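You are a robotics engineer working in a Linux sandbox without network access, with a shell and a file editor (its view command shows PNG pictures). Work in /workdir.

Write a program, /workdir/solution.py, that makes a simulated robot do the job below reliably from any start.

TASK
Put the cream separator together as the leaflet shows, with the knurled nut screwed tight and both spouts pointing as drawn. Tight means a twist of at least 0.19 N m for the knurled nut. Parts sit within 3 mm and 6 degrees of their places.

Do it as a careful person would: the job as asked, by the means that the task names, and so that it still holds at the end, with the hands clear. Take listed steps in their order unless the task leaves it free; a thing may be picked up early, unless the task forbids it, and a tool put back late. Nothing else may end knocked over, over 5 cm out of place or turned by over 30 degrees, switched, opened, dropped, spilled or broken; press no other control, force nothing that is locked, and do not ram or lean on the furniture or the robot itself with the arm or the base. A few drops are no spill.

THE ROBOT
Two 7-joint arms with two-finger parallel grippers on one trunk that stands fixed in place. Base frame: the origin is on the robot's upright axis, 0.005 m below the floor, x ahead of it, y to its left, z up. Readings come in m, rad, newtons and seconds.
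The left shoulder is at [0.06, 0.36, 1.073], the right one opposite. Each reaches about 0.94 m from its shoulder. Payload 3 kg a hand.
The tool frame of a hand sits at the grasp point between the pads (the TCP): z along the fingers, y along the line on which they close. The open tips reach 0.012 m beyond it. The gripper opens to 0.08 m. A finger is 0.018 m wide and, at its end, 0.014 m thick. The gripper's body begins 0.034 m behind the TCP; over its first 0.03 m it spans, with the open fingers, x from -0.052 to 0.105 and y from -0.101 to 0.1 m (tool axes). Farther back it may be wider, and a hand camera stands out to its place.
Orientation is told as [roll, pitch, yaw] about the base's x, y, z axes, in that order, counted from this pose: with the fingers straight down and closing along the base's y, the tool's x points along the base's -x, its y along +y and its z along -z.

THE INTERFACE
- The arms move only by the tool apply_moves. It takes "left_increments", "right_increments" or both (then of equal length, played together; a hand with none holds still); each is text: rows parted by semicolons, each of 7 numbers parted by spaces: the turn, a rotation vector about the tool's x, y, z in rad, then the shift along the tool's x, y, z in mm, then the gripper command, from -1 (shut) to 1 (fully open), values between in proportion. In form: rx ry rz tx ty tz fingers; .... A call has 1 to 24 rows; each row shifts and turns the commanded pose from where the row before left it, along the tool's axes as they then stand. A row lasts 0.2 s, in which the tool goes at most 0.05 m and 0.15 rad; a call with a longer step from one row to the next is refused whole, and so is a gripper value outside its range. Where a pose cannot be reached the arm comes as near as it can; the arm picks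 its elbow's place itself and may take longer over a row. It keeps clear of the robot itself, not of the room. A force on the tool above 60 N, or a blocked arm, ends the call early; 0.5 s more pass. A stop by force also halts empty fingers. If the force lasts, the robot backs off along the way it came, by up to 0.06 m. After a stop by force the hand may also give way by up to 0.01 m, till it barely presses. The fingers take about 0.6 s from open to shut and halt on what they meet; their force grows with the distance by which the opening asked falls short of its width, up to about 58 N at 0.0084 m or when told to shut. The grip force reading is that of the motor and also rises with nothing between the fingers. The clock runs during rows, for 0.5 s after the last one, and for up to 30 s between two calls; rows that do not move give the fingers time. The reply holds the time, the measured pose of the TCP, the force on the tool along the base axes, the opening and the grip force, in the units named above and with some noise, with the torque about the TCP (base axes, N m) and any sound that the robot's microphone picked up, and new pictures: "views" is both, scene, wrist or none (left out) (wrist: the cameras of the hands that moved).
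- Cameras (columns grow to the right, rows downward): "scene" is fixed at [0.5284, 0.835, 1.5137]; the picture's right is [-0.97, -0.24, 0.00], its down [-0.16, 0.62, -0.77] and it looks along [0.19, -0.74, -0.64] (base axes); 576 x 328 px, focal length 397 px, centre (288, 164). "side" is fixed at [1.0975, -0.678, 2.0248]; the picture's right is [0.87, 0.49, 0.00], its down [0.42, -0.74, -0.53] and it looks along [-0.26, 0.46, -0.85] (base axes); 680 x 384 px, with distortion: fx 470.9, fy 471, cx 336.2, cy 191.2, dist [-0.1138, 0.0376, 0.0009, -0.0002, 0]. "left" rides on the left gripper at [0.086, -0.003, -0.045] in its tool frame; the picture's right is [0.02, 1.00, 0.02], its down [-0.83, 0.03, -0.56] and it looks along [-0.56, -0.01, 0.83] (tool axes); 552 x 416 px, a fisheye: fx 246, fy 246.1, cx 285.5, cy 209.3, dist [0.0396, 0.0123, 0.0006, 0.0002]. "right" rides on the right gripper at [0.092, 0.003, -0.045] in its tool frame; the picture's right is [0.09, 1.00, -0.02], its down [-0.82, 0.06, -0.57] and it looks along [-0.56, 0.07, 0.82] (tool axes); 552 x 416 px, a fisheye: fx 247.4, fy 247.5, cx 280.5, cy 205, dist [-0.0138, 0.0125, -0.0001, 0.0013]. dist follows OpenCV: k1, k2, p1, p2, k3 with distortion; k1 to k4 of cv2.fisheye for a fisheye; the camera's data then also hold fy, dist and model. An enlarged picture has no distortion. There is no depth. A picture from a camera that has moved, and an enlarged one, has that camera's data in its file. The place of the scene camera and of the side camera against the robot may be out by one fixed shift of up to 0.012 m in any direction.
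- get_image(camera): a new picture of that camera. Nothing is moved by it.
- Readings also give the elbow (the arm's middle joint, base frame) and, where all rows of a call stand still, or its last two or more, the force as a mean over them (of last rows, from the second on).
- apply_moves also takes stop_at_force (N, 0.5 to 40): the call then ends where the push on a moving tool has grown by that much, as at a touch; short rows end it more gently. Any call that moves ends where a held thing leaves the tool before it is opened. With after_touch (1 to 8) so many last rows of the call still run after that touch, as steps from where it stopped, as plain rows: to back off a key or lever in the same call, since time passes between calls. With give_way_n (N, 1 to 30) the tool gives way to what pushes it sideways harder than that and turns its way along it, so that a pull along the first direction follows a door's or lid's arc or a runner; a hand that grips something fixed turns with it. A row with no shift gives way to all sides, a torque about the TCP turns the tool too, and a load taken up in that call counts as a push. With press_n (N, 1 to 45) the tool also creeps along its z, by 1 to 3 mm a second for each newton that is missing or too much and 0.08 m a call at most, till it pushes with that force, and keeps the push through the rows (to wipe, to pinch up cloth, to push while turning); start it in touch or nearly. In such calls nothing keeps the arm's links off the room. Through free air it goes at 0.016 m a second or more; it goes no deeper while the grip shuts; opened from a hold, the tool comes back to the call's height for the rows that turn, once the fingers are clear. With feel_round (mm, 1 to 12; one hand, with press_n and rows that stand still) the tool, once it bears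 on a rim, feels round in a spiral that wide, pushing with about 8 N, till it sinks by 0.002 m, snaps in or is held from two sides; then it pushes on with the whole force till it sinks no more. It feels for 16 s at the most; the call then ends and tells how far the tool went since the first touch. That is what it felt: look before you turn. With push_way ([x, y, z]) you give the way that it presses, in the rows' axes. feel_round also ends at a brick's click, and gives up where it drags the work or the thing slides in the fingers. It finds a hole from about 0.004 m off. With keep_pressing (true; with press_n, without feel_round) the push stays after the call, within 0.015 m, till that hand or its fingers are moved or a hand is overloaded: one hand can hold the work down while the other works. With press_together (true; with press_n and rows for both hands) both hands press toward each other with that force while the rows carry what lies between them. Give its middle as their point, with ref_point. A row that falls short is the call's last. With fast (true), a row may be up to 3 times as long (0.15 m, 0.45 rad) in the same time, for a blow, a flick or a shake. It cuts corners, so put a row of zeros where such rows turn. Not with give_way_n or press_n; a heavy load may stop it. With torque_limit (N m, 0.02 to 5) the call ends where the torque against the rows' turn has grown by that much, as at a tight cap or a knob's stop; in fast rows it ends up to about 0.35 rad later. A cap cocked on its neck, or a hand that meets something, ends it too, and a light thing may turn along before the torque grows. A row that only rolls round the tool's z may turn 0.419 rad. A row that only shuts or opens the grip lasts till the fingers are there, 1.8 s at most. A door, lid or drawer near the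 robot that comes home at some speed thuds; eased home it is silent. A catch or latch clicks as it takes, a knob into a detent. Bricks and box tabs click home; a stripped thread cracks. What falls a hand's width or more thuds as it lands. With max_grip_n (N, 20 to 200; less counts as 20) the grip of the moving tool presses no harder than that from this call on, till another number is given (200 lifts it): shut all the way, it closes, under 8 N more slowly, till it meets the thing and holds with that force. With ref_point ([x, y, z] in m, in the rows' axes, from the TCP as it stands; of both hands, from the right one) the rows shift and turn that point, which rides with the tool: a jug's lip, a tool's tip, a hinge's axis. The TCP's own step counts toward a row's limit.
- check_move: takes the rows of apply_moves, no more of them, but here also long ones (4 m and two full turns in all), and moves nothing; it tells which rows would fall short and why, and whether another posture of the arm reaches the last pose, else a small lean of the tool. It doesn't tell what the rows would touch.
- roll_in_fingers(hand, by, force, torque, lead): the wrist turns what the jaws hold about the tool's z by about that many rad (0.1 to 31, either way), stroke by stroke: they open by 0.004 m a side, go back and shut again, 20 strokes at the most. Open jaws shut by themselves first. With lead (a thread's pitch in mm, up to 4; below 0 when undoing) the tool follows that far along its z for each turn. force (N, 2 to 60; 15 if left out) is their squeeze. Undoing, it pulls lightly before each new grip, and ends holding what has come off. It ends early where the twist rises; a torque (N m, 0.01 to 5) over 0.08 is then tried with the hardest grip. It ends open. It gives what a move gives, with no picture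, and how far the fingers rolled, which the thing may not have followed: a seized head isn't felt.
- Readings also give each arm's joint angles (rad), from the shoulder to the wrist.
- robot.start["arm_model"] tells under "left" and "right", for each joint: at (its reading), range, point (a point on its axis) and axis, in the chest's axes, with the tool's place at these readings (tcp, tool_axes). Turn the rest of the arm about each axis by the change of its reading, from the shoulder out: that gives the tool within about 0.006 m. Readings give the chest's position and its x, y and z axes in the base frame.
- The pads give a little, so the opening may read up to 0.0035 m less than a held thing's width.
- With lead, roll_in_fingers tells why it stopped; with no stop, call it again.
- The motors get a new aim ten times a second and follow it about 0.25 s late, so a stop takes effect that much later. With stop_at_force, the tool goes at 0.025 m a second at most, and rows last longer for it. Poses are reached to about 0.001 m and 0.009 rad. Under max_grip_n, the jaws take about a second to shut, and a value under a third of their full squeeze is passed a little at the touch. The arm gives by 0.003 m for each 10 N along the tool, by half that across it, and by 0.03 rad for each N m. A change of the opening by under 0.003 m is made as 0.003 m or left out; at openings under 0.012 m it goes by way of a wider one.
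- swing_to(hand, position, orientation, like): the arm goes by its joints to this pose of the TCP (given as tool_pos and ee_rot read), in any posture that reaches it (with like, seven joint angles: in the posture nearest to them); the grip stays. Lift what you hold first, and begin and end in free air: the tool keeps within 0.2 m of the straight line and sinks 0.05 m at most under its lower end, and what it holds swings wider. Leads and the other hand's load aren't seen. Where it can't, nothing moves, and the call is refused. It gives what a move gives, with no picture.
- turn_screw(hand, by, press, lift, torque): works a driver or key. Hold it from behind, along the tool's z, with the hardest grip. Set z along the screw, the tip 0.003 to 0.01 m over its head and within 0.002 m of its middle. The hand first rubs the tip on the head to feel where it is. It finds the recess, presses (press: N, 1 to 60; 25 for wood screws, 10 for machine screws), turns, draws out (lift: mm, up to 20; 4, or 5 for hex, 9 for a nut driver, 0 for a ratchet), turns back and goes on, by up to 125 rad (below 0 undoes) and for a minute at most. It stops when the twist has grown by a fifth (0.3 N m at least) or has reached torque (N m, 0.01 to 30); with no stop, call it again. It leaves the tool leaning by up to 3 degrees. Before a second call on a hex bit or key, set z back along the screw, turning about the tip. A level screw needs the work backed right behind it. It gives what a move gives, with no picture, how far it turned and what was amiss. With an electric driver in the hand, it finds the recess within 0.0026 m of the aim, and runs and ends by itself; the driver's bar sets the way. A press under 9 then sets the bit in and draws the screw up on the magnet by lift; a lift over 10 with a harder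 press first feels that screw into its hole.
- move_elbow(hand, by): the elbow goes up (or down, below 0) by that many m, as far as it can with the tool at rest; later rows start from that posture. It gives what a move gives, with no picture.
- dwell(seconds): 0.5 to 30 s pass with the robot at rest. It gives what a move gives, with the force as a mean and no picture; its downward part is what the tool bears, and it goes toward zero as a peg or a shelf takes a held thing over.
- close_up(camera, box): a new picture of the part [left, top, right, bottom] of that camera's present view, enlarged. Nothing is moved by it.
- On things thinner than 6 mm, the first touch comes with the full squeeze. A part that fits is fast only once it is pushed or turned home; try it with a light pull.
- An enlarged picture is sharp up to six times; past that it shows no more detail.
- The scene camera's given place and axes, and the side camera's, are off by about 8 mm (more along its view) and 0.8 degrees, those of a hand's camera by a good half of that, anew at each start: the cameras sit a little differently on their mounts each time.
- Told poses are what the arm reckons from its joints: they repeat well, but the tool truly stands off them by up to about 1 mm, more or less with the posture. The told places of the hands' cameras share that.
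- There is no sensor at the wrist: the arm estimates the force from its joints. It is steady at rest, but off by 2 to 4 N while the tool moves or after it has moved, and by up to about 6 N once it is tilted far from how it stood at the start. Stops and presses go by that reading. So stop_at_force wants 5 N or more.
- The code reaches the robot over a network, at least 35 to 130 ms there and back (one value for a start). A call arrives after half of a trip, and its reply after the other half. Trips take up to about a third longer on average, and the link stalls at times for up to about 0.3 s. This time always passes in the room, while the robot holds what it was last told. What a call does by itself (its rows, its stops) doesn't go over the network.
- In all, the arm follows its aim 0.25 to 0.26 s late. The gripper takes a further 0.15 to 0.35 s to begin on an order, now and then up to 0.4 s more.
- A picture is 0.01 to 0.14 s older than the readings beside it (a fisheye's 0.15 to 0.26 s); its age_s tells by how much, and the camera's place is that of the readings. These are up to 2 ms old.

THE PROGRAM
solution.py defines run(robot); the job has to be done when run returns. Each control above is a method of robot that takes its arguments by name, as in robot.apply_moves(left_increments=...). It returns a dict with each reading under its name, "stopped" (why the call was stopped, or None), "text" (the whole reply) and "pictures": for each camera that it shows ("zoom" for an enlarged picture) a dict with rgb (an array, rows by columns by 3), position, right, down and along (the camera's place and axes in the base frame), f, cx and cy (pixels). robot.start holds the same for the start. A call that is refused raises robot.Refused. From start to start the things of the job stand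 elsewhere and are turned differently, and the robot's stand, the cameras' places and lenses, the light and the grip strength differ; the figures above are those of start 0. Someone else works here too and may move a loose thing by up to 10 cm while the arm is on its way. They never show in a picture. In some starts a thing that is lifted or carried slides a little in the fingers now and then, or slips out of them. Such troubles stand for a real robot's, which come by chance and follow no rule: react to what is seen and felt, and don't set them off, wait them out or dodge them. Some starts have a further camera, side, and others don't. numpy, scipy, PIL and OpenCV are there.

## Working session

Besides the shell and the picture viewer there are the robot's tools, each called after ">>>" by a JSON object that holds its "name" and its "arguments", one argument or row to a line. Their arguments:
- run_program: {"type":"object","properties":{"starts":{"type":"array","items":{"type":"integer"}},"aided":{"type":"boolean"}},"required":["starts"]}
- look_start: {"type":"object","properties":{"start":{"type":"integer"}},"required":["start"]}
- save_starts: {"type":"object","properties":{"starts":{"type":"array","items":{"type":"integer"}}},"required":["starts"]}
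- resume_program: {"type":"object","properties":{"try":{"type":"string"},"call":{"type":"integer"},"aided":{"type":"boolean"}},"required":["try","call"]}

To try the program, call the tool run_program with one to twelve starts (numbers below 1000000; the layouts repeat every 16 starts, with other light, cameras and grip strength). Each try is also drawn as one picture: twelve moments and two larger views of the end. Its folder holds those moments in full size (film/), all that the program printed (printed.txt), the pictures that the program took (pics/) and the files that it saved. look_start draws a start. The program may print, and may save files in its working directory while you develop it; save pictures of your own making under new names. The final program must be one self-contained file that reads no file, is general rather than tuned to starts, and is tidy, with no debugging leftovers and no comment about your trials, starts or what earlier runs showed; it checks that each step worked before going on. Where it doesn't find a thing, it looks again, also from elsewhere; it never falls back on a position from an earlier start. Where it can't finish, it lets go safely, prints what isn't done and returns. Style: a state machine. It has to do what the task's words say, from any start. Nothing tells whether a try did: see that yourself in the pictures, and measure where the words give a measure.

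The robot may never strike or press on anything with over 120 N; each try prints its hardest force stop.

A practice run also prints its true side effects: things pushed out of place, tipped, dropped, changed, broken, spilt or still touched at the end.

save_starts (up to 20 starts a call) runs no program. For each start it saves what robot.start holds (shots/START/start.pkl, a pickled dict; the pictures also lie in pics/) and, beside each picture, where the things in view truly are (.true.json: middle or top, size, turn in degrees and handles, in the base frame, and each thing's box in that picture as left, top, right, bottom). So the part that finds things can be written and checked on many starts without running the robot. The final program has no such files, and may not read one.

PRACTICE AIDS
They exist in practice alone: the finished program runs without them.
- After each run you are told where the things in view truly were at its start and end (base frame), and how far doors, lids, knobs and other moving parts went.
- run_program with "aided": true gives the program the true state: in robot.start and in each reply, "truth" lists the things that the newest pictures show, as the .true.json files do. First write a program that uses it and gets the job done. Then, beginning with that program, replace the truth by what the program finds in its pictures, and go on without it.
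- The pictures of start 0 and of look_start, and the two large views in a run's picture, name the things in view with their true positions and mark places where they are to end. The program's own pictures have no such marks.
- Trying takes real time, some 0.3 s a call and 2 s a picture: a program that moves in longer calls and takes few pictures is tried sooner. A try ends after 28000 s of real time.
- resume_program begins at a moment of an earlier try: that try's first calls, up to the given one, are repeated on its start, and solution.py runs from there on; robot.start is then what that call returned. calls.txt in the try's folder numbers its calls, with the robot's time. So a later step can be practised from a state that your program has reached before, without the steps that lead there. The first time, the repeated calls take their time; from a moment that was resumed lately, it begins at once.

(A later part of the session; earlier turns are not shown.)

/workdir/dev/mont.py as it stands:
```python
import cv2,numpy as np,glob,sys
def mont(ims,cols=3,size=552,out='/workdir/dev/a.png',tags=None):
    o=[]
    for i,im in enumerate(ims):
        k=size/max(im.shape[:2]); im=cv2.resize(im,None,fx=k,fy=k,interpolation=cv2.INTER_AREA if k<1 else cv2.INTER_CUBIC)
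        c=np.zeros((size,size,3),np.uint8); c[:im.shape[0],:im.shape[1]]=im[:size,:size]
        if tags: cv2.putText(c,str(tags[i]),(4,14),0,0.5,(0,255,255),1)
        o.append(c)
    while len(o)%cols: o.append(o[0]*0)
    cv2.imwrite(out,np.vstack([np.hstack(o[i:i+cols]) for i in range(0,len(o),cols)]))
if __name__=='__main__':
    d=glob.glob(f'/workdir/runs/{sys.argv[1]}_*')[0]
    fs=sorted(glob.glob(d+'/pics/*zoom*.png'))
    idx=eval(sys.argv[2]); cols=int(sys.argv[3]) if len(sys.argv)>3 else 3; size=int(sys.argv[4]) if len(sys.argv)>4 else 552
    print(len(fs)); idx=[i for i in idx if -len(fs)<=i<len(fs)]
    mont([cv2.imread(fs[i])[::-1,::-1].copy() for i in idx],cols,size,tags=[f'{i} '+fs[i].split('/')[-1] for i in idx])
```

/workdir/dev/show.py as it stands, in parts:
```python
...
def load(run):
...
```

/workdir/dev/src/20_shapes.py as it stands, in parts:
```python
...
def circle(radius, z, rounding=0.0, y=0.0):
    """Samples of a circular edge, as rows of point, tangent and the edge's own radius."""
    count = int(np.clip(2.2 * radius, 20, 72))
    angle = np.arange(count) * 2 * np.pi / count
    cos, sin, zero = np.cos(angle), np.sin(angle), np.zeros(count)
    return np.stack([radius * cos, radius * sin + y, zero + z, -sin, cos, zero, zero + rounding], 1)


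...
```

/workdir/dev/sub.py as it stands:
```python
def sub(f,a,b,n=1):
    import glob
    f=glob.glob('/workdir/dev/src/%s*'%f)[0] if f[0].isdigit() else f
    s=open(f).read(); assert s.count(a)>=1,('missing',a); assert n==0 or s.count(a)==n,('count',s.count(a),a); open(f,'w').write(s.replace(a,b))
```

```bash
cd /workdir/dev && sed -n 401,900p src/50_job.py
```

```text
            seen = refine(views, seen, ON_ITS_LEVEL, others, (2.5, 2))
        grip.tool = seen.pose @ inverse(part.pose) @ grip.tool
        if part.shape.grip_z < 0 and level < levels[-1]:
            raised = shift(z=0.0005 - part.shape.grip_z * part.size) @ grip.tool
            grip.tool, grip.held = raised, inverse(raised) @ grip.tool @ grip.held
        strayed = np.linalg.norm(seen.middle - part.middle) > 0.006
        part.pose = seen.pose
        return self.choose if strayed else self.take

    def take(self):
        part, grip, hand = self.part, self.grip, self.hand
        width = part.shape.grip_width * part.size
        self.failed_grips.append(grip.tool)
        hand.jaw = grip.opening
        hand.settle(shift(z=part.top + TIP + 0.004 - grip.tool[2, 3]) @ grip.tool, within=0.6 * MM)
        if not (hand.feel_to(grip.tool, 8, 0.005) or hand.feel_to(grip.tool, 8, 0.002)):
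            if hand.pose[2, 3] > grip.tool[2, 3] + 0.0015:
                raise Setback(f"the hand met something on its way to the {part.shape.name}")
        if part.shape is RING:
            hand.set_jaw(width - 0.0012, max_grip_n=200)    # squeezed harder, it goes out of round
        else:
            hand.set_jaw(0, max_grip_n=200 if part.shape.grip_radius else 40)
        if not max(width - 0.005, 0.0007) < hand.opening < width + 0.003:
            raise Setback(f"the {part.shape.name} isn't between the fingers")
        grip.width = hand.opening
        self.loose.remove(part)
        if part.shape in (DISC, TOP_DISC):
            self.fixtures.append([*part.pose[:2, 3], 0.015, part.pose[2, 3] + 0.02])    # its peg
        if not hand.rise(0.03):
            raise Setback(f"the {part.shape.name} didn't come up with the hand")
        return self.carry

    # ----- Putting it on -----

    def carry(self):
        cost, heading = self.plan_seating(self.grip)
        if self.part.shape is not self.step.shape or cost == np.inf:
            return self.set_down
        self.goal = standing(place_of(self.hand.base.pose), heading)
        above = [self.tool_at(self.step.clear + extra) for extra in (25, 50, 75)]
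        reached = [tool for tool in above[1:] if self.hand.strain(tool) < 0.5]
        self.travel(reached[-1] if reached and self.part.shape is TANK else above[0])
        return self.line_up

    def line_up(self):
        """Measures how the part sits in the fingers, and where the part is that it goes onto."""
        part, grip, hand = self.part, self.grip, self.hand
        if not self.holding:
            raise Setback(f"the {part.shape.name} has left the fingers")
        if part.shape is RING:
            return self.lay_ring
        by_wall = part.shape.grip_radius > 0
        part.pose = hand.pose @ grip.held
        view = hand.look() if by_wall else hand.look(part.middle, part.extent + 0.012)
        seen = hunt(view, part, HELD_BY_WALL if by_wall else HELD_ACROSS, view.tool)
        if seen.match < 0.3:
            raise Setback(f"the {part.shape.name} isn't seen in the hand")
        part.pose, grip.held = seen.pose, inverse(view.tool) @ seen.pose
        onto = next(body for body in self.built if body.shape is self.step.onto)
        others = [part] + [body for body in self.built if body is not onto]
        if not by_wall:
            view = hand.look(onto.middle, min(0.8 * onto.extent + 0.012, 0.075))
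        seen = refine([view], search(view, [onto], 0.002, others), ON_ITS_LEVEL, others)
        if seen.match > (0.5 if by_wall else 0.3) and apart(seen.pose, self.goal) < 0.004:
            self.goal[:2, 3] = seen.pose[:2, 3]
        return self.set_down if hand.strain(self.tool_at(self.step.seat)) == np.inf else self.lower

    def lowest_foot(self):
        """How far down the held part goes before the gripper's body meets the bowl's tube."""
        points = apply(inverse(self.grip.held), self.hand.hull(self.hand.opening))
        over_tube = points[np.hypot(points[:, 0], points[:, 1]) < 0.017, 2]
        return TUBE_TOP + (0.003 - over_tube.min(initial=0.06)) / self.size

    def lower(self):
        """Feels the part down onto its seat."""
        shape, hand, step = self.part.shape, self.hand, self.step
        end = {DISC: max(self.lowest_foot(), step.seat + 7), NUT: THREAD_START}.get(shape, step.seat)
        hand.settle(self.tool_at(step.clear + 3), place_of(self.grip.held))
        for force in (6, 12, 12):
            hand.feel_to(shift(z=(end - 2.5 * (shape is not DISC) - self.foot_height()) * self.size)
                         @ hand.aim if force > 6 else self.tool_at(end - 2.5 * (shape is not DISC)), force)
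            if not self.holding:
                break
            if shape is PLUG and self.foot_height() < end + 20:
                return self.press_home
            if self.foot_height() < end + 2.5:
                return self.let_go
            if shape is BOWL:
                return self.find_flats
            if force > 6:
                hand.press_down(10, feel_round=3)
        raise Setback(f"the {shape.name} didn't go down onto its seat")

    def find_flats(self):
        """The spindle is a hexagon: turns the bowl bit by bit till it slides on."""
        hand = self.hand
        way = -1 if hand.twist(hand.aim) > hand.twist_range.mean() else 1
        for _ in range(7):
            hand.feel_to(self.tool_at(self.step.seat), 14, 0.002)
            if self.foot_height() < SPINDLE_FLATS - 3:
                return self.let_go
            if not self.holding:
                break
            hand.move(self.tool_at(self.step.clear))
            self.goal = self.goal @ turn(z=way * np.pi / 18)
            hand.settle(self.tool_at(self.step.clear), place_of(self.grip.held))
        raise Setback("the bowl bottom didn't go onto the spindle")

    def press_home(self):
        """The plug is a push fit over its last millimetres."""
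        for force in (30, 44):
            self.hand.press_down(force)
            if self.foot_height() < self.step.seat + 1.5:
                break
        return self.let_go

    def lay_ring(self):
        """The hand can't follow the ring into the bowl, so it lets go just over the bowl's rim."""
        hand, end = self.hand, self.tool_at(RING_RELEASE)
        outward = unit(end[:3, 2] * (-1, -1, 0))
        hand.settle(shift(*0.002 * outward) @ self.tool_at(self.step.clear), (0, 0, TIP), MM, outward)
        if not (hand.feel_to(end) or hand.feel_to(end, pace=0.002)):
            raise Setback("the hand met something on its way down with the rubber ring")
        hand.settle(end, (0, 0, TIP), side=outward)
        self.release(self.grip.width + 0.0042)
        hand.move(hand.aim @ shift(z=-0.065), pace=0.02)
        return self.check

    def release(self, opening):
        self.grip.width = 0.0
        self.hand.set_jaw(opening, max_grip_n=200)

    def let_go(self):
        shape = self.part.shape
        self.release(shape.grip_width * self.size + (0.004 if shape.grip_radius else 0.012))
        self.hand.rise(0.05)
        return self.screw if shape is NUT else self.check

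    def screw(self):
        """Takes the nut from straight above and turns it till the twist tells that it is tight."""
        height = (THREAD_START + NUT.grip_z) * self.size + TIP
        places = {hand: place_of(hand.base.pose) + UP * height for hand in self.hands}
        places[self.hand] = place_of(self.goal) + UP * height
        tools = {hand: tool_pose(place, hand.bearing(place) + hand.twist_range.mean())
                 for hand, place in places.items()}
        self.use(min(self.hands, key=lambda hand: hand.strain(tools[hand]) + (hand is not self.hand)))
        hand, tool = self.hand, tools[self.hand]
        hand.jaw = NUT.grip_width * self.size + 0.012
        self.travel(shift(z=0.035) @ tool)
        hand.feel_to(tool, pace=0.005)
        hand.settle(tool)
        reply = hand.read(self.robot.roll_in_fingers(hand=hand.side, by=31, force=25,
                                                     torque=NUT_TORQUE, lead=NUT_PITCH))
        hand.aim = hand.pose
        hand.rise(0.04)
        if "torque asked" not in (reply["stopped"] or ""):
            raise Setback("the knurled nut didn't come tight")
        return self.check

    # ----- Checking and putting right -----

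    def inspect(self, seated):
        """Looks at a part that should be on its seat, if need be from several sides.

        Gives the part as it really sits, or None where it isn't seen there.
        """
        frame, views, seen = shift(*seated.middle), [], None
        first = np.clip(self.hand.twist(self.hand.aim), -1.5, 1.5)
        for yaw in (first, first - np.copysign(1.4, first), first - np.copysign(0.7, first)):
            views.append(self.view_of(seated.middle, 0.16 + 1.2 * seated.extent,
                                      seated.extent + 0.012, yaw))
            guess = best_heading(views, seated, 0.3) if seated.shape.period > np.pi else seated
            fits = [hunt(views[-1], guess, NEAR_ITS_SEAT, frame, self.built)]
            if len(views) > 1:
                fits = [refine(views, body, NEAR_ITS_SEAT, self.built, (6, 4, 2.5, 2), frame)
                        for body in fits + [guess, seen or guess]]
            seen = best_of([body for body in fits if body.middle[2] > seated.middle[2] - 0.006], 0.25)
            if seen and self.sits_right(seen, seated, 0.0018):
                break
        return seen

    def sits_right(self, seen, seated, within=0.0026):
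        shape = seen.shape
        twist = heading_of(seen.pose) - self.heading - self.drawn.get(shape, 0.0)
        return (seen.match > SEEN and np.linalg.norm(seen.middle - seated.middle) < within
                and tilt_of(seen.pose) < 0.06
                and (not shape.period or abs(wrapped(twist, shape.period)) < 0.075))

    def check(self):
        part = self.part
        part.pose = self.goal @ shift(z=self.step.seat * self.size)
        seen = self.inspect(part)
        if seen and self.sits_right(seen, part):
            self.built.append(part)
            self.todo.pop(0)
            self.part, self.setbacks, self.failed_grips = None, 0, []
            return self.choose
        if seen is None:
            raise Setback(f"the {part.shape.name} isn't seen on its seat")
        part.pose = seen.pose
        self.setbacks += 1
        if self.setbacks > MOST_SETBACKS:
            return self.finish
        if part.shape is RING:
            return self.tuck_ring
        part.pose = standing(place_of(seen.pose), heading_of(seen.pose))
        self.loose.append(part)
        return self.choose

    def tuck_ring(self):
        """With the side of the shut fingers, pushes in the ring where it lies on the bowl's rim."""
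        rim = apply(self.part.drawing, circle(RING.radius, 0)[:, :3]) - place_of(self.goal)
        spot = rim[(np.hypot(rim[:, 0], rim[:, 1]) + rim[:, 2]).argmax()]
        frame = standing(place_of(self.goal), np.arctan2(spot[1], spot[0]))
        tools = [[frame @ turn(z=off) @ shift(radius + 0.009, 0, 90 * self.size + 0.001 + TIP) @ FINGERS_DOWN
                  for radius in (np.hypot(*spot[:2]) + 0.005, 28.5 * self.size)] for off in (0, 0.4, -0.4)]
        hand, (start, end) = min(product(self.hands, tools), key=lambda way: way[0].strain(way[1][0]) > 0.8)
        self.use(hand)
        hand.jaw = 0.0
        self.travel(shift(z=0.08) @ start)
        hand.feel_to(start, pace=0.005)
        hand.settle(start)
        hand.feel_to(end, pace=0.001)
        hand.move(start, shift(z=0.08) @ start, pace=0.015)
        return self.check

    def set_down(self):
        """Stands the held part on a free spot of the table, in reach of both arms if there is one."""
        part, grip, hand = self.part, self.grip, self.hand
        obstacles = self.obstacles()[1:]
        spots = grid(np.arange(0.5, 0.9, 0.02), steps(0.5, 0.02), (self.table,))
        spots = spots[self.table_top.find_simplex(spots[:, :2]) >= 0]
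        room = gaps(spots, obstacles)[0].min(1) - part.radius
        distance = np.max([np.linalg.norm(spots - hand.shoulder, axis=1) for hand in self.hands], 0)
        ranking = np.argsort(distance - 3 * np.minimum(room, 0.06))
        points = np.vstack([hand.hull(grip.opening), apply(grip.held, body_points(part))])
        now = heading_of(hand.pose @ grip.held)
        for spot, off in product(spots[ranking[room[ranking] > 0.015]], sorted(steps(3, 0.5), key=abs)):
            tool = standing(spot, now + off) @ inverse(grip.held)
            if hand.strain(tool) < 0.5 and clearance(apply(tool, points), obstacles) > 0.01:
                self.travel(shift(z=0.025) @ tool)
                hand.feel_to(shift(z=-0.003) @ tool)
                self.release(grip.opening)
                hand.rise(0.05)
                part.pose = standing(spot, now + off)
                self.loose.append(part)
                self.setbacks += 1
                return self.choose if self.setbacks <= MOST_SETBACKS else self.finish
        raise Setback(f"there is no free spot for the {part.shape.name}")

    def recover(self):
        """After a setback: gets the hand clear and decides where to take the job up again."""
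        hand = self.hand
        if not self.holding and self.grip and self.grip.width:
            self.part.pose, self.grip.width = hand.pose @ self.grip.held, 0.0
        if self.grip and not self.holding:
            hand.set_jaw(max(hand.jaw, self.grip.opening))
        hand.rise(np.clip(self.table + 0.33 - hand.pose[2, 3], 0.0, 0.08))
        if self.holding:
            return self.set_down if self.setbacks % 3 == 0 else self.carry
        if self.hands[0].base is None:
            return self.find_base
        if not self.drawn:
            return self.read_leaflet
        if self.hands[1].base is None:
            return self.measure_base
        due = self.part and self.part.shape is self.step.shape
        return self.look_for if due and self.setbacks % 3 else self.survey

    def finish(self):
        for step in self.todo:
            print(f"Not done: the {step.shape.name} isn't in its place.")
        if self.holding:
            self.set_down()
        self.use(self.hand)
        self.travel(self.hand.rest)


def run(robot):
    Assembly(robot).run()
```

```bash
cd /workdir/dev && cat build.py debug.py sub.py lg.py show.py && cat t8.py fitshape.py && cat summ.py
```

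```text
"""build.py [final] [stop=EXPR] [resume=RUNDIR:CALL] [exp=FILE] [verbose]"""
import sys,glob,pickle,base64
A=dict((a.split('=',1)+[1])[:2] for a in sys.argv[1:])
s=''.join(open(f).read() for f in sorted(glob.glob('/workdir/dev/src/*.py')))
if 'final' not in A:
    res=None
    if 'resume' in A:
        d,n=A['resume'].split(':'); res=base64.b64encode(pickle.load(open(f'/workdir/runs/{d}/snaps.pkl','rb'))[int(n)]).decode()
    s+=f"\nSTOP={A.get('stop')!r}\nSKIP={A.get('skip')!r}\nRESUME={res!r}\nVERBOSE={'verbose' in A}\n"+open('/workdir/dev/debug.py').read()
    if 'exp' in A: s+=open(A['exp']).read()
compile(s,'solution.py','exec'); open('/workdir/solution.py','w').write(s)


# ======================= development layer =======================
import pickle, time, traceback
np.set_printoptions(suppress=True, precision=1, linewidth=200)
LOG = []
def log(*a): LOG.append(' '.join(str(x) for x in a))
class Spy:
    def __init__(s, robot): s.r = robot; s.start = robot.start; s.Refused = robot.Refused; s.n = 0; s.truth = list(robot.start.get('truth') or []); s.last = []; s.clock = 0
    def __getattr__(s, name):
        def call(**kw):
            s.n += 1
            r = getattr(s.r, name)(**kw)
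            s.clock = r.get('clock', s.clock)
            if r.get('pictures'): s.last = r.get('truth') or []
            extra = [l for l in r['text'].split('\n') if not l.startswith(('clock', 'left_', 'right_', 'chest', 'left joints', 'right joints')) and 'of its own' not in l and 'stops so far' not in l and l.strip()]
            side = kw.get('hand') or ('left' if 'left_increments' in kw else 'right' if 'right_increments' in kw else None)
            opts = {k: v for k, v in kw.items() if 'increments' not in k}
            if side and (extra or opts or VERBOSE):
                log('      #%d %s' % (s.n, name if name != 'apply_moves' else ''), opts, np.array(r[side + '_tool_pos']) * 1e3, 'F', r[side + '_wrist_force'], 'Tz', r[side + '_torque'][2], 'o', r[side + '_opening'], r[side + '_grip_force'],
                    ' | '.join(extra).replace('the force on the tool changed by as much as was asked; the commanded pose now lies on the row\'s line, as far along as the tool got', 'touch'))
            elif extra and name == 'dwell': log('      #%d dwell' % s.n, extra)
            return r
        return call
def desc(b): return '%s %s h%.1f t%.1f m%.2f' % (b.shape.name, place_of(b.pose) * 1e3, np.degrees(heading_of(b.pose)), np.degrees(tilt_of(b.pose)), b.match)
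def true(spy, b):
    c = [t for t in spy.last if t['name'] == b.shape.name]
    if not c: return ''
    t = min(c, key=lambda t: np.linalg.norm(np.array(t['centre']) - b.middle)); C = np.array(t['centre'])
    if 'spout' in t['name']: C = C - 33.8 * b.size * np.array([np.cos(np.radians(t['yaw'])), np.sin(np.radians(t['yaw'])), b.pose[2, 0]])
    return 'TRUE-seen %s yaw %s tilt %s z %s' % ((C - b.middle) * 1e3, t.get('yaw'), t.get('tilt'), t.get('foot_top_z', t.get('top_z')))
VIEWS = []; SNAPS = {}; CUR = {}
_look = Hand.look
def look(self, *a, **k):
    v = _look(self, *a, **k); job = CUR['job']
    v.rec = dict(n=self.robot.n, picture=dict(v.picture, rgb=None), tool=v.tool, mount=self.mount, opening=self.opening, side=self.side, state=CUR['state'], truth=self.robot.last, size=job.size, table=job.table, fits=[],
                 built=[(b.shape.name, b.pose.copy()) for b in job.built], part=job.part and (job.part.shape.name, job.part.pose.copy()), held=job.grip and job.grip.held.copy())
    VIEWS.append(v.rec); return v
Hand.look = look
_refine = refine
def refine(views, body, leeway, others=(), *a, **k):
    b = _refine(views, body, leeway, others, *a, **k)
    for v in views:
        if hasattr(v, 'rec'): v.rec['fits'].append((b.shape.name, b.pose.copy(), b.size, b.match, [(o.shape.name, o.pose.copy()) for o in others]))
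    if not CUR.get('quiet') and CUR['state'] not in ('survey', 'find_base', 'look_for', 'measure_base') and (CUR['state'] != 'read_leaflet' or a and len(a[0]) == 4): log('    fit#%d' % CUR['job'].robot.n, len(views), desc(b), true(CUR['job'].robot, b))
    return b
_hunt = hunt
def hunt(view, body, leeway, frame, others=()):
    CUR['quiet'] = 1; b = _hunt(view, body, leeway, frame, others); CUR['quiet'] = 0
    view.rec['fits'][-6:] = [(b.shape.name, b.pose.copy(), b.size, b.match, [(o.shape.name, o.pose.copy()) for o in others])]
    log('    fit#%d' % CUR['job'].robot.n, 1, desc(b), true(CUR['job'].robot, b)); return b
_cal = calibrate
def calibrate(sightings, mount, base):
    m, b, e = _cal(sightings, mount, base)
    log('    cal', place_of(inverse(mount) @ m) * 1e3, turn_of(inverse(mount) @ m) * 1e3, place_of(b.pose) * 1e3, 's %.4f err %.2f' % (b.size * 1e3, e), np.array([100 * x.match for _, x in sightings], int)); return m, b, e
ALL = {s.name: s for s in globals().copy().values() if isinstance(s, Shape)}
class P(pickle.Pickler):
    def persistent_id(s, o):
        if isinstance(o, Shape): return ('shape', o.name)
        if isinstance(o, Step): return ('step', STEPS.index(o))
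        if isinstance(o, Spy): return ('spy', 0)
        if isinstance(o, np.ndarray) and o.size > 50000: return ('arr', o.shape)
def run(robot):
    import io, base64
    spy = Spy(robot); t0 = time.time()
    if RESUME:
        class U(pickle.Unpickler):
            def persistent_load(s, k): return ALL[k[1]] if k[0] == 'shape' else STEPS[k[1]] if k[0] == 'step' else spy if k[0] == 'spy' else np.zeros(k[1], np.uint8) if k[0] == 'arr' else globals()[k[1]]
        job, name, spy.n = U(io.BytesIO(base64.b64decode(RESUME))).load()
    else:
        job = Assembly(spy); name = None
        T = {t['name']: t for t in spy.truth}
        if 'drying board' in T: log('true scale %.3f table %.3f' % (T['drying board']['size'][0] / .3, T['drying board']['foot_top_z'][0]))
    CUR['job'] = job
    adv = Assembly.advance
    class P2(P):
        def persistent_id(s, o): return ('cls', o.__name__) if isinstance(o, type) and globals().get(o.__name__) is o else P.persistent_id(s, o)
    def dump(self, name):
        f = io.BytesIO(); P2(f).dump((self, name, spy.n)); SNAPS.setdefault(spy.n, f.getvalue())
    CUR['dump'] = dump
    def advance(self, state):
        CUR['state'] = state.__name__
        if SKIP and state.__name__ == 'choose': self.todo = [s for s in self.todo if s.shape not in eval(SKIP)]
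        dump(self, state.__name__)
        if STOP and eval(STOP, globals(), dict(job=self, state=state.__name__, done=len(STEPS) - len(self.todo))): return None
        log('@%d t%.0f r%.0f %s %s %s' % (spy.n, spy.clock, time.time() - t0, state.__name__, self.todo[0].shape.name if self.todo else '', self.hand.side))
        nxt = adv(self, state)
        if state.__name__ == 'read_leaflet': log('    drawn', np.degrees(list(self.drawn.values())))
        if state.__name__ == 'look_for' and self.part: log('    ', desc(self.part), true(spy, self.part))
        if state.__name__ == 'survey':
            spy.last, keep = spy.truth, spy.last
            for b in self.loose: log('    ', desc(b), true(spy, b))
        if state.__name__ == 'find_base' and self.built: log('    ', desc(self.built[0]), self.size)
        if state.__name__ == 'measure_base': log('    heading %.1f' % np.degrees(self.heading))
        if state.__name__ == 'choose' and self.grip and self.todo:
            g = self.grip; l, y = lean_and_yaw(g.tool)
            log('    grip', g.hand.side, 'yaw %.0f lean %.2f reach %.3f room %.3f' % (np.degrees(y), np.linalg.norm(l), g.hand.spare_reach(g.tool), clearance(apply(g.tool, g.hand.hull(g.opening)), self.obstacles(self.part)[1:])))
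        if state.__name__ == 'take': CUR['held'] = self.grip.held.copy()
        if state.__name__ == 'line_up' and 'held' in CUR:
            log('    in hand: shift', (place_of(self.grip.held) - place_of(CUR['held'])) * 1e3, 'turn', np.degrees(turn_of(self.grip.held @ inverse(CUR['held']))))
        return nxt
    Assembly.advance = advance
    import builtins
    globals()['print'] = lambda *a, **k: (log('PRINT', *a), builtins.print(*a, **k))
    try:
        if 'experiment' in globals(): CUR['state'] = 'exp'; experiment(job, spy)
        elif name:
            state = getattr(job, name)
            while state: state = job.advance(state)
        else: job.run()
    except Exception: log(traceback.format_exc()); builtins.print(traceback.format_exc()[-700:])
    builtins.print('done %d, real %.0f s' % (len(STEPS) - len(job.todo), time.time() - t0))
    open('log.txt', 'w').write('\n'.join(LOG) + '\n'); pickle.dump(VIEWS, open('views.pkl', 'wb')); pickle.dump(SNAPS, open('snaps.pkl', 'wb'))
def sub(f,a,b,n=1):
    import glob
    f=glob.glob('/workdir/dev/src/%s*'%f)[0] if f[0].isdigit() else f
    s=open(f).read(); assert s.count(a)>=1,('missing',a); assert n==0 or s.count(a)==n,('count',s.count(a),a); open(f,'w').write(s.replace(a,b))
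"""lg.py RUN FROM_PATTERN [lines] : condensed log"""
import sys,re
L=open(f'/workdir/runs/{sys.argv[1]}/log.txt').read().split('\n')
i=next((i for i,l in enumerate(L) if re.search(sys.argv[2],l)),0); out=[]
for l in L[i:]:
    l=re.sub(r' +',' ',l).replace("{'stop_at_force': 6.0}",'feel').replace("{'stop_at_force': 8}",'feel8').replace("{'max_grip_n': 200}",'jaw').replace('TRUE-seen','T')
    l=re.sub(r'stopped in row \d+ \(\w+ hand\): ','',l)
    m=re.match(r' fit(#\d+) \d ([a-z ]+).* m(-?[\d.]+)',l)
    if m and out and out[-1][0]==m.group(1,2):
        if float(m[3])>=out[-1][1] or ' 2 ' in l[:14]: out[-1]=(m.group(1,2),float(m[3]),l)
        continue
    out.append((m.group(1,2) if m else None,float(m[3]) if m else 0,l))
for o in out[:int(sys.argv[3]) if len(sys.argv)>3 else 60]: print(o[2][:200])
"""show.py RUN "call numbers" cols size [raw] : pictures of those looks with the last fit drawn"""
import sys,glob,pickle,cv2,numpy as np,json,os
from mont import mont
G={}
exec(''.join(open(f).read() for f in sorted(glob.glob('/workdir/dev/src/*.py'))).replace('@dataclass','@dataclass'),sys.modules['__main__'].__dict__ if __name__=='__main__' else globals())
ALL={s.name:s for s in list(globals().values()) if isinstance(s,Shape)}
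def load(run):
    d=sorted(glob.glob(f'/workdir/runs/{run.rstrip("/")}*'))[0]; V=pickle.load(open(d+'/views.pkl','rb'))
    fs=sorted(glob.glob(d+'/pics/*.json'),key=lambda f:int(os.path.basename(f).split('_')[0])); J=[json.load(open(f)) for f in fs]; k=0
    for r in V:
        p=r['picture']
        for i in range(k,len(fs)):
            j=J[i]
            if np.allclose(j['position'],p['position'],atol=2e-5) and abs(j['f']-p['f'])<0.01 and abs(j['cx']-p['cx'])<0.01: r['file']=fs[i][:-4]+'png'; k=i+1; break
    return V
def view_of(r):
    return View(dict(r['picture'],rgb=cv2.imread(r['file'])[...,::-1].copy()),r['tool'],r['mount'],r['opening'])
def draw(v,bodies,others=()):
    im=v.picture['rgb'][...,::-1].copy()
    for b in bodies:
        for p in v.pixels(outline(v,b,others)[0]): cv2.circle(im,tuple(int(x*16) for x in p),16,(0,255,0),-1,cv2.LINE_AA,4)
    return im[::-1,::-1].copy()
if __name__=='__main__':
    V=load(sys.argv[1]); ns=eval(sys.argv[2]); ims=[];tags=[]
    for r in V:
        if r['n'] in ns and 'file' in r:
            v=view_of(r); bs=[];ot=[]
            if r['fits'] and 'raw' not in sys.argv:
                f=r['fits'][-1]; bs=[Body(ALL[f[0]],f[1],f[2])]; ot=[Body(ALL[n],p,f[2]) for n,p in f[4]]
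            ims.append(draw(v,bs,ot)); tags.append('%d %s'%(r['n'],r['state']))
    mont(ims,int(sys.argv[3]),int(sys.argv[4]),tags=tags)
from fitshape import *
import sys
runs=['032_start0','032_start1/','032_start10','032_start4','023_start0','023_start7']
if len(sys.argv)>2: runs=[os.path.basename(d)+'/' for d in sorted(glob.glob('/workdir/runs/'+sys.argv[2]+'*'))][:7]
for sh in eval(sys.argv[1]):
    circ=[i for i,e in enumerate(sh.edges) if np.ptp(e[:,2])<1e-6 and np.ptp(np.hypot(e[:,0],e[:,1]))<1e-6]
    p0={}
    for i in circ: p0['r%d'%i]=sh.edges[i][0,0]; p0['z%d'%i]=sh.edges[i][0,2]
    def make(**p):
        E=list(sh.edges)
        for i in circ: E[i]=E[i].copy(); E[i][:,:2]*=p['r%d'%i]/p0['r%d'%i]; E[i][:,2]=p['z%d'%i]
        prof=[next(((p['r%d'%i],p['z%d'%i]) for i in circ if np.hypot(r-p0['r%d'%i],z-p0['z%d'%i])<.4),(r,z)) for r,z in sh.profile]
        return dataclasses.replace(sh,edges=E,profile=prof)
    G=groups(runs,sh.name)[:22]; print(sh.name,len(G),[float(v) for v in p0.values()])
    import io,contextlib; f=io.StringIO()
    with contextlib.redirect_stdout(f): fit(G,make,p0,np.array([0.05 if k[0]=='z' and v in(0,sh.height) else 1 for k,v in p0.items()]))
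    print('\n'.join(f.getvalue().split('\n')[:2]).replace("'",''))
from show import *
from scipy.optimize import least_squares
import dataclasses
def pts(view,shape,pose,size,edges):
    S=np.vstack(edges); eye=place_of(view.eye); p=apply(pose,S[:,:3]*size); t=S[:,3:6]@pose[:3,:3].T
    b=unit(np.cross(t,eye-p))*S[:,6:]*size; rd=S[:,6]>0; idx=np.concatenate([[i]*len(e) for i,e in enumerate(edges)])
    return np.vstack([p+b,(p-b)[rd]]),np.vstack([t,t[rd]]),np.r_[idx,idx[rd]]
def groups(runs,name,states=('approach','check','line_up')):
    G=[]
    for run in runs:
        last=None
        for r in load(run):
            fs=[f for f in r['fits'] if f[0]==name]
            if r['state'] not in states or not fs or 'file' not in r or r['part'][0]!=name: continue
            f=fs[-1]; b=Body(ALL[name],f[1],f[2]); ts=[t for t in r['truth'] if t['name']==name]
            if not ts: continue
            t=min(ts,key=lambda t:np.linalg.norm(t['centre']-b.middle)); C=np.array(t['centre'])
            if 'spout' in name: C=C-33.8*b.size*np.array([np.cos(np.radians(t['yaw'])),np.sin(np.radians(t['yaw'])),0])
            if np.linalg.norm(C-b.middle)>0.007 or f[3]<0.3 or t.get('tilt',0)>3: continue
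            b=b.at(shift(*(C-b.middle))@b.pose); ot=[Body(ALL[n],p,f[2]) for n,p in f[4]]
            key=(r['state'],tuple(t['centre']),r['side'])
            if key==last: G[-1][1].append(view_of(r))
            else: G.append([b,[view_of(r)],ot,(run,r['n'],r['state'])])
            last=key
    return G
def fit(G,make,p0,sig,rounds=(6,4,3,2.5,2)):
    names=list(p0); p=np.array([p0[k] for k in names],float); P0=p.copy(); D=np.zeros((len(G),6))
    def pose(g,d): return moved_in(shift(*g[0].middle),g[0].pose,d*[1e-3,1e-3,1e-3,.01,.01,.01])
    for w in rounds:
        sh=make(**dict(zip(names,p))); obs=[]
        for gi,g in enumerate(G):
            for v in g[1]:
                b=Body(sh,pose(g,D[gi]),g[0].size); P,T,I=pts(v,sh,b.pose,b.size,sh.edges); seen=v.shows(P)
                for bl in (b,*g[2]): seen[seen]=~bl.hides(P[seen],place_of(v.eye))
                px,n=v.project_edges(P[seen],T[seen]); ok,q=v.nearest_edges(px,n,w)
                obs.append((gi,v,np.flatnonzero(seen)[ok],q[ok],n[ok],I[seen],ok))
        def res(x):
            e=make(**dict(zip(names,x[:len(p)]))).edges; d=x[len(p):].reshape(-1,6); out=[]
            for gi,v,i,q,n,_,_ in obs: out.append(((v.pixels(pts(v,None,pose(G[gi],d[gi]),G[gi][0].size,e)[0][i])-q)*n).sum(1))
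            out=np.concatenate(out); out=np.sign(out)*np.sqrt(np.log1p((out/.8)**2))*0.5
            return np.r_[out,(x[:len(p)]-P0)/sig,(d/np.array([[.7,.7,.7,2 if g[3][2]=='line_up' else .5,2 if g[3][2]=='line_up' else .5,3] for g in G])).ravel()]
        x=least_squares(res,np.r_[p,D.ravel()],max_nfev=5,diff_step=None).x; p=x[:len(p)]; D=x[len(p):].reshape(-1,6)
    print({k:round(float(v),2) for k,v in zip(names,p)})
    I=np.concatenate([o[5] for o in obs]); ok=np.concatenate([o[6] for o in obs]); print('found',[(int(i),int((I==i).sum()),round(float(ok[I==i].mean()),2)) for i in np.unique(I)])
    for g,d in zip(G,D): print(g[3],np.round(d[:3],1),end=' ')
    print()
import json,glob,pickle
for s in range(16):
    T={}
    for f in glob.glob(f'shots/{s}/pics/*.true.json'):
        for t in json.load(open(f))['things']:
            T[(t['name'],tuple(t.get('centre',t.get('top',[]))))]=t
    d=pickle.load(open(f'shots/{s}/start.pkl','rb'))
    print('== start',s,d['left_tool_pos'],d['right_tool_pos'],list(d['pictures']), [ (p['rgb'].shape, p['f'], p.get('model')) for p in d['pictures'].values()])
    for k in sorted(T):
        t=T[k]; print('  ',t['name'],t.get('centre'),t.get('size'),t.get('yaw'),t.get('tilt'),t.get('foot_top_z',t.get('top_z')))
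```

```bash
cd /workdir/dev && cp -r src src_v5 && python3 - <<'E'
from sub import sub
sub('20','(24.5, 12), (7, 12), (7, 29)','(24.5, 12), (7, 15.5), (7, 29)')
sub('20','circle(25.85, 2.2), circle(7, 12)],\n              (17, 12), 14, 14','circle(25.85, 2.2), circle(7, 15.5)],\n              (17, 13.5), 17.5, 14')
E
ls ../runs; timeout 550 python3 t8.py "[FLOAT]"
```

```text
002_start1
003_start0
004_start0
005_start0
005_start5
006_start0
006_start10
006_start2
006_start5
006_start7
006_start9
007_start0
008_start0
009_start0
010_start0
011_start0
012_start0
013_start0
014_start0
015_start0
016_start0
017_start0
018_start0
019_start0
020_start0
021_start0
021_start1
021_start5
021_start7
022_start0
022_start1
022_start5
022_start7
023_start0
023_start5
023_start7
024_start5
025_start5
026_start5
027_start0
027_start1
027_start14
027_start3
027_start5
028_start5
029_start14
029_start3
029_start4
029_start5
030_start3
030_start4
030_start5
031_start0
032_start0
032_start1
032_start10
032_start4
033_start0
034_start16
034_start18
034_start19
034_start22
034_start23
034_start24
036_start17
036_start18
036_start19
036_start20
036_start21
036_start23
036_start25
036_start26
037_start20
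038_start20
039_start21
040_start21
041_start20
042_start20
043_start20
044_start20
045_start21
046_start17
float 9 [25.85, 11.3, 6.95, 29.3, 25.85, 2.2, 7.0, 15.5]
{r0: 25.84, z0: 11.35, r1: 6.94, z1: 29.3, r2: 25.94, z2: 2.48, r3: 6.82, z3: 16.13}
found [(0, 1469, 0.77), (1, 533, 0.9), (2, 706, 0.82), (3, 300, 0.86)]
```

```bash
cd /workdir/dev && python3 - <<'E'
from sub import sub
sub('20','(7, 15.5), (7, 29)','(7, 16), (7, 29)')
sub('20','circle(25.85, 2.2), circle(7, 15.5)]','circle(25.9, 2.4), circle(6.9, 16)]')
E
grep -n "rails" -r src_v*/ | head -20; grep -n "rubber ring\"" -A3 src_v4/20_shapes.py src_v3/20_shapes.py; cat board.py | head -40; python3 lg.py 036_start19 "choose rubber" 45
```

```text
src_v1/50_job.py:55:    rails = np.radians(84)
src_v1/50_job.py:206:        self.rails = np.median([np.arctan2(*(b - a)[1::-1]) for a, b in product(discs, discs) if b[1] > a[1]])
src_v1/50_job.py:226:                    wall = centre @ turn(z=self.rails + np.pi / 2) @ shift(y=side * shape.grip_radius * size)
src_v2/50_job.py:57:        self.rails = None           # heading of the rails that the ring lies on
src_v2/50_job.py:261:        if self.rails is None:
src_v2/50_job.py:264:            self.rails = np.median([np.arctan2(b[1] - a[1], b[0] - a[0])
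src_v2/50_job.py:266:            board = [apply(standing(disc, self.rails), (0, -0.036, 0)) for disc in discs]
src_v2/50_job.py:298:            yaws = (self.rails + np.pi / 2 if shape is RING else heading_of(part.pose)) + yaws[::24]
src_v3/50_job.py:59:        self.rails = None           # heading of the rails that the ring lies on
src_v3/50_job.py:248:        if self.rails is None:
src_v3/50_job.py:251:            self.rails = np.median([np.arctan2(b[1] - a[1], b[0] - a[0])
src_v3/50_job.py:255:            board = [apply(standing(disc, self.rails), (0, -0.036, 0)) for disc in discs]
src_v3/50_job.py:294:            yaws = (self.rails + np.pi / 2 if shape is RING else heading_of(part.pose)) + yaws[::24]
src_v4/50_job.py:59:        self.rails = None           # heading of the rails that the ring lies on
src_v4/50_job.py:250:        if self.rails is None:
src_v4/50_job.py:253:            self.rails = np.median([np.arctan2(b[1] - a[1], b[0] - a[0])
src_v4/50_job.py:257:            board = [apply(standing(disc, self.rails), (0, -0.036, 0)) for disc in discs]
src_v4/50_job.py:297:            yaws = (self.rails + np.pi / 2 if shape is RING else heading_of(part.pose)) + yaws[::24]
src_v4/20_shapes.py:105:        Shape("rubber ring", "red", [(25, 0), (29.4, 0), (29.4, 3.6), (25, 3.6)],
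src_v4/20_shapes.py-106-              [circle(25, 3.6), circle(29.4, 3.6), circle(25, 0), circle(29.4, 0)],
src_v4/20_shapes.py-107-              (27.2, 3.6), -1, 4.4, 26.6),
src_v4/20_shapes.py-108-        Shape("cone disc", "grey", [(24, 0), (24, 3), (14, 16), (10.4, 16), (10.4, 13), (14, 13)],
--
src_v3/20_shapes.py:105:        Shape("rubber ring", "red", [(25, 0), (29.4, 0), (29.4, 3.6), (25, 3.6)],
src_v3/20_shapes.py-106-              [circle(25, 3.6), circle(29.4, 3.6), circle(25, 0), circle(29.4, 0)],
src_v3/20_shapes.py-107-              (27.2, 3.6), -1, 4.4, 26.6),
src_v3/20_shapes.py-108-        Shape("cone disc", "grey", [(24, 0), (24, 3), (14, 16), (10.4, 16), (10.4, 13), (14, 13)],
import json,glob,pickle,sys,numpy as np,os
for s in sorted(map(int,os.listdir('/workdir/shots'))):
    if len(sys.argv)>1 and s not in eval(sys.argv[1]): continue
    T={}
    for f in glob.glob(f'/workdir/shots/{s}/pics/*.true.json'):
        for t in json.load(open(f))['things']:
            T[(t['name'],tuple(t.get('centre',t.get('top',[]))))]=t
    b=[t for k,t in T.items() if k[0]=='drying board'][0]; sc=b['size'][0]/.3; a=np.radians(b['yaw']); R=np.array([[np.cos(a),np.sin(a)],[-np.sin(a),np.cos(a)]])
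    out=[]
    for k in sorted(T):
        t=T[k]
        if k[0] in('cone disc','top disc','rubber ring','tap plug','knurled nut'):
            p=R@(np.array(t['centre'][:2])-b['centre'][:2])/sc*1e3
            out.append('%s(%d,%d%s)'%(k[0].split()[0][:3],*np.round(p),',%d'%((t['yaw']-b['yaw']+90)%180-90) if 'plug' in k[0] else ''))
    print(s,'s%.2f'%sc,b['centre'][:2],b['yaw'],' '.join(out))
@93 t176 r232 choose rubber ring right
 grip right yaw 150 lean 0.00 reach 0.204 room 0.013
@93 t176 r232 approach rubber ring right
 fit#95 1 rubber ring [ 655.6 -249.8 766.8] h0.0 t0.0 m0.86 T [ 0.4 -0.2 -0.5] yaw None tilt None z 0.769
 fit#97 2 rubber ring [ 655.4 -249.5 766.1] h0.0 t0.0 m0.60 T [ 0.6 -0.5 0.2] yaw None tilt None z 0.769
@97 t182 r239 take rubber ring right
 #100 feel8 [ 643.1 -271.8 778.5] F [1.3, -0.2, 0.4] Tz 0.08 o 0.0164 0.1 
 #101 jaw [ 643. -271.9 778.3] F [1.1, -0.4, 0.5] Tz 0.08 o 0.0032 0.0 
 #102 {'stop_at_force': 25} [ 643.2 -271.7 808.5] F [0.9, -1.8, 0.6] Tz -0.15 o 0.0032 0.1 
@102 t190 r249 carry rubber ring right
@103 t193 r256 line_up rubber ring right
 in hand: shift [0. 0. 0.] turn [ 0. -0. -0.]
@103 t193 r256 lay_ring rubber ring right
 #106 feel [715.8 -77.2 849.6] F [-0.1, -0.5, -0.3] Tz -0.1 o 0.0032 0.6 
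 #110 jaw [715.4 -77.8 850. ] F [-0.9, -0.4, -0.7] Tz -0.06 o 0.008 0.1 
@111 t206 r286 check rubber ring right
 fit#113 1 rubber ring [724.9 -47.4 825.3] h15.5 t1.3 m0.74 T [-0.9 0.3 -1. ] yaw None tilt None z 0.827
@113 t209 r291 choose cone disc right
 grip right yaw 30 lean 0.00 reach 0.225 room 0.011
@113 t209 r291 approach cone disc right
 fit#115 1 cone disc [ 596.3 -171.3 766.1] h0.0 t0.0 m0.83 T [-0.3 0.3 -0.7] yaw 55.0 tilt 0 z [0.766, 0.781]
 fit#117 2 cone disc [ 596.3 -171.2 766.1] h0.0 t0.0 m0.78 T [-0.3 0.2 -0.7] yaw 55.0 tilt 0 z [0.766, 0.781]
@117 t216 r300 take cone disc right
 #122 feel8 [ 595.7 -172. 776.2] F [0.1, -0.8, 1.0] Tz 0.11 o 0.0619 0.0 
 #123 {'max_grip_n': 40} [ 595.6 -172. 776.3] F [-0.1, -0.8, 1.0] Tz 0.11 o 0.0444 35.4 
 #124 {'stop_at_force': 25} [ 596.2 -171.1 805.7] F [0.4, 0.0, 0.2] Tz -0.05 o 0.0444 34.9 
@124 t226 r309 carry cone disc right
@125 t230 r313 line_up cone disc right
 fit#126 1 cone disc [725.3 -47.3 910.1] h12.6 t0.2 m0.81 T [-0.4 0.3 -0.8] yaw 68.0 tilt 0 z [0.91, 0.925]
 fit#127 1 bowl bottom [724.5 -48.1 816.7] h12.8 t0.0 m0.75 T [-0.5 0.1 0. ] yaw -92.0 tilt 0 z [0.816, 0.887]
 in hand: shift [-0.7 -0. 0.8] turn [ 0. -0.2 0.2]
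@127 t230 r318 lower cone disc right
 #131 {'stop_at_force': 6} [723.8 -48.6 856. ] F [1.2, -0.1, 1.8] Tz 0.14 o 0.0444 34.8 
@131 t238 r326 let_go cone disc right
 #132 jaw [723.8 -48.6 856. ] F [1.4, -0.2, 1.7] Tz 0.15 o 0.0574 0.1 
 #133 {'stop_at_force': 25} [723.9 -49. 904.5] F [0.4, 0.0, 0.8] Tz -0.19 o 0.0574 0.0 
@133 t242 r330 check cone disc right
 fit#135 1 cone disc [724.4 -48.3 827. ] h13.6 t0.2 m0.73 T [-0.5 0.3 -0.6] yaw 65.0 tilt 0 z [0.826, 0.842]
@135 t243 r332 choose cone disc right
 grip right yaw 45 lean 0.00 reach 0.253 room 0.011
@135 t243 r333 approach cone disc right
 fit#137 1 cone disc [ 586.4 -242.1 766.2] h0.0 t0.0 m0.79 T [ 0.6 0.1 -0.8] yaw -154.0 tilt 0 z [0.766, 0.781]
 fit#139 2 cone disc [ 586.6 -241.9 766.1] h0.0 t0.0 m0.65 T [ 0.4 -0.1 -0.7] yaw -154.0 tilt 0 z [0.766, 0.781]
@139 t250 r339 take cone disc right
 #143 feel8 [ 586.8 -241.9 775.5] F [0.6, -0.4, 2.0] Tz -0.04 o 0.0619 0.1 
```

```bash
cd /workdir/dev && ls ../runs/036_start19 ../runs/036_start19/film; python3 - <<'E'
from show import *
V=load('036_start19')
print([(r['n'],r['state'],r['part'] and r['part'][0]) for r in V if r['state'] in('approach','survey')])
E
```

```text
../runs/036_start19:
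calls.txt
film
film.png
log.txt
pics
printed.txt
snaps.pkl
solution.py
views.pkl

../runs/036_start19/film:
00_0s.png
01_38s.png
02_64s.png
03_101s.png
04_135s.png
05_193s.png
06_239s.png
07_336s.png
08_417s.png
09_653s.png
10_768s.png
11_872s.png
[(48, 'survey', None), (50, 'survey', None), (52, 'survey', None), (54, 'survey', None), (57, 'survey', None), (59, 'survey', None), (61, 'survey', None), (63, 'survey', None), (66, 'survey', None), (69, 'survey', None), (71, 'survey', None), (73, 'approach', 'bowl bottom'), (75, 'approach', 'bowl bottom'), (95, 'approach', 'rubber ring'), (97, 'approach', 'rubber ring'), (115, 'approach', 'cone disc'), (117, 'approach', 'cone disc'), (137, 'approach', 'cone disc'), (139, 'approach', 'cone disc'), (160, 'approach', 'cone disc'), (162, 'approach', 'cone disc'), (182, 'approach', 'cone disc'), (184, 'approach', 'cone disc'), (201, 'approach', 'top disc'), (203, 'approach', 'top disc'), (223, 'approach', 'bowl hood'), (225, 'approach', 'bowl hood'), (245, 'approach', 'knurled nut'), (247, 'approach', 'knurled nut'), (281, 'approach', 'milk spout'), (283, 'approach', 'milk spout'), (305, 'approach', 'cream spout'), (307, 'approach', 'cream spout'), (328, 'approach', 'float chamber'), (330, 'approach', 'float chamber'), (349, 'approach', 'float'), (351, 'approach', 'float'), (387, 'approach', 'milk tank'), (389, 'approach', 'milk tank'), (411, 'approach', 'tap plug'), (413, 'approach', 'tap plug')]
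```

```bash
cd /workdir/dev && python3 show.py 036_start19 "[57,59,95,97,245,411]" 3 500 raw && sed -n 285,330p src_v4/50_job.py
```

```text
        seen = self.inspect(seated)
        return seen and seen.match > 0.45

    # ----- Taking a part -----

    def grips(self, hand, part):
        """Ways to take a standing part, each with a cost."""
        shape = part.shape
        opening = min(WIDE_OPEN, shape.grip_width * part.size + (0.012 if shape is RING else 0.016))
        fingers = shift(z=TIP) @ FINGERS_DOWN
        yaws = np.radians(np.arange(0, 360, 7.5))
        if shape in (RING, PLUG):
            yaws = (self.rails + np.pi / 2 if shape is RING else heading_of(part.pose)) + yaws[::24]
        for yaw in yaws:
            centre = standing(apply(part.drawing, UP * shape.grip_z), yaw)
            if not shape.grip_radius:
                for lean in steps(shape.lean, 0.075):
                    height = TIP * np.cos(lean) + 0.008 * abs(np.sin(lean))
                    tool = centre @ shift(z=height) @ turn(y=lean) @ FINGERS_DOWN
                    yield 3 * abs(lean), Grip(hand, tool, inverse(tool) @ part.pose, opening)
                continue
            for side in (-1, 1):
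                wall = centre @ shift(y=side * shape.grip_radius * part.size)
                if shape is RING:
                    held = inverse(wall @ turn(x=-side * RING_LEAN) @ fingers) @ part.pose
                    yield 0, Grip(hand, wall @ fingers, held, opening)
                elif not shape.period or abs(wrapped(yaw + side * np.pi / 2 - heading_of(part.pose))) > 0.55:
                    for lean in np.arange(0, 0.31, 0.05):
                        yield 12 * lean, Grip(hand, wall @ turn(x=-side * lean) @ fingers,
                                              inverse(wall @ fingers) @ part.pose, opening)

    def plan_seating(self, grip):
        """What it costs to put the gripped part on, and the heading at which that is best done."""
        hand, step = grip.hand, self.step
        drawn = self.heading + self.drawn.get(step.shape, 0.0)
        options = []
        for off in np.radians(np.arange(-180, 180, 15)):
            axis = standing(place_of(hand.base.pose), drawn + off)
            tools = [axis @ shift(z=height * self.size) @ inverse(grip.held)
                     for height in (step.seat - 3, step.clear + 30)]
            cost = max(hand.strain(tool) for tool in tools)
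            cost += 0.1 * abs(hand.twist(tools[0]) - hand.twist(grip.tool))
            if step.shape.period and abs(wrapped(off, step.shape.period)) > 0.01:
                cost += 3 + abs(wrapped(off, step.shape.period))
            options.append((cost, drawn + off))
        return min(options)
```

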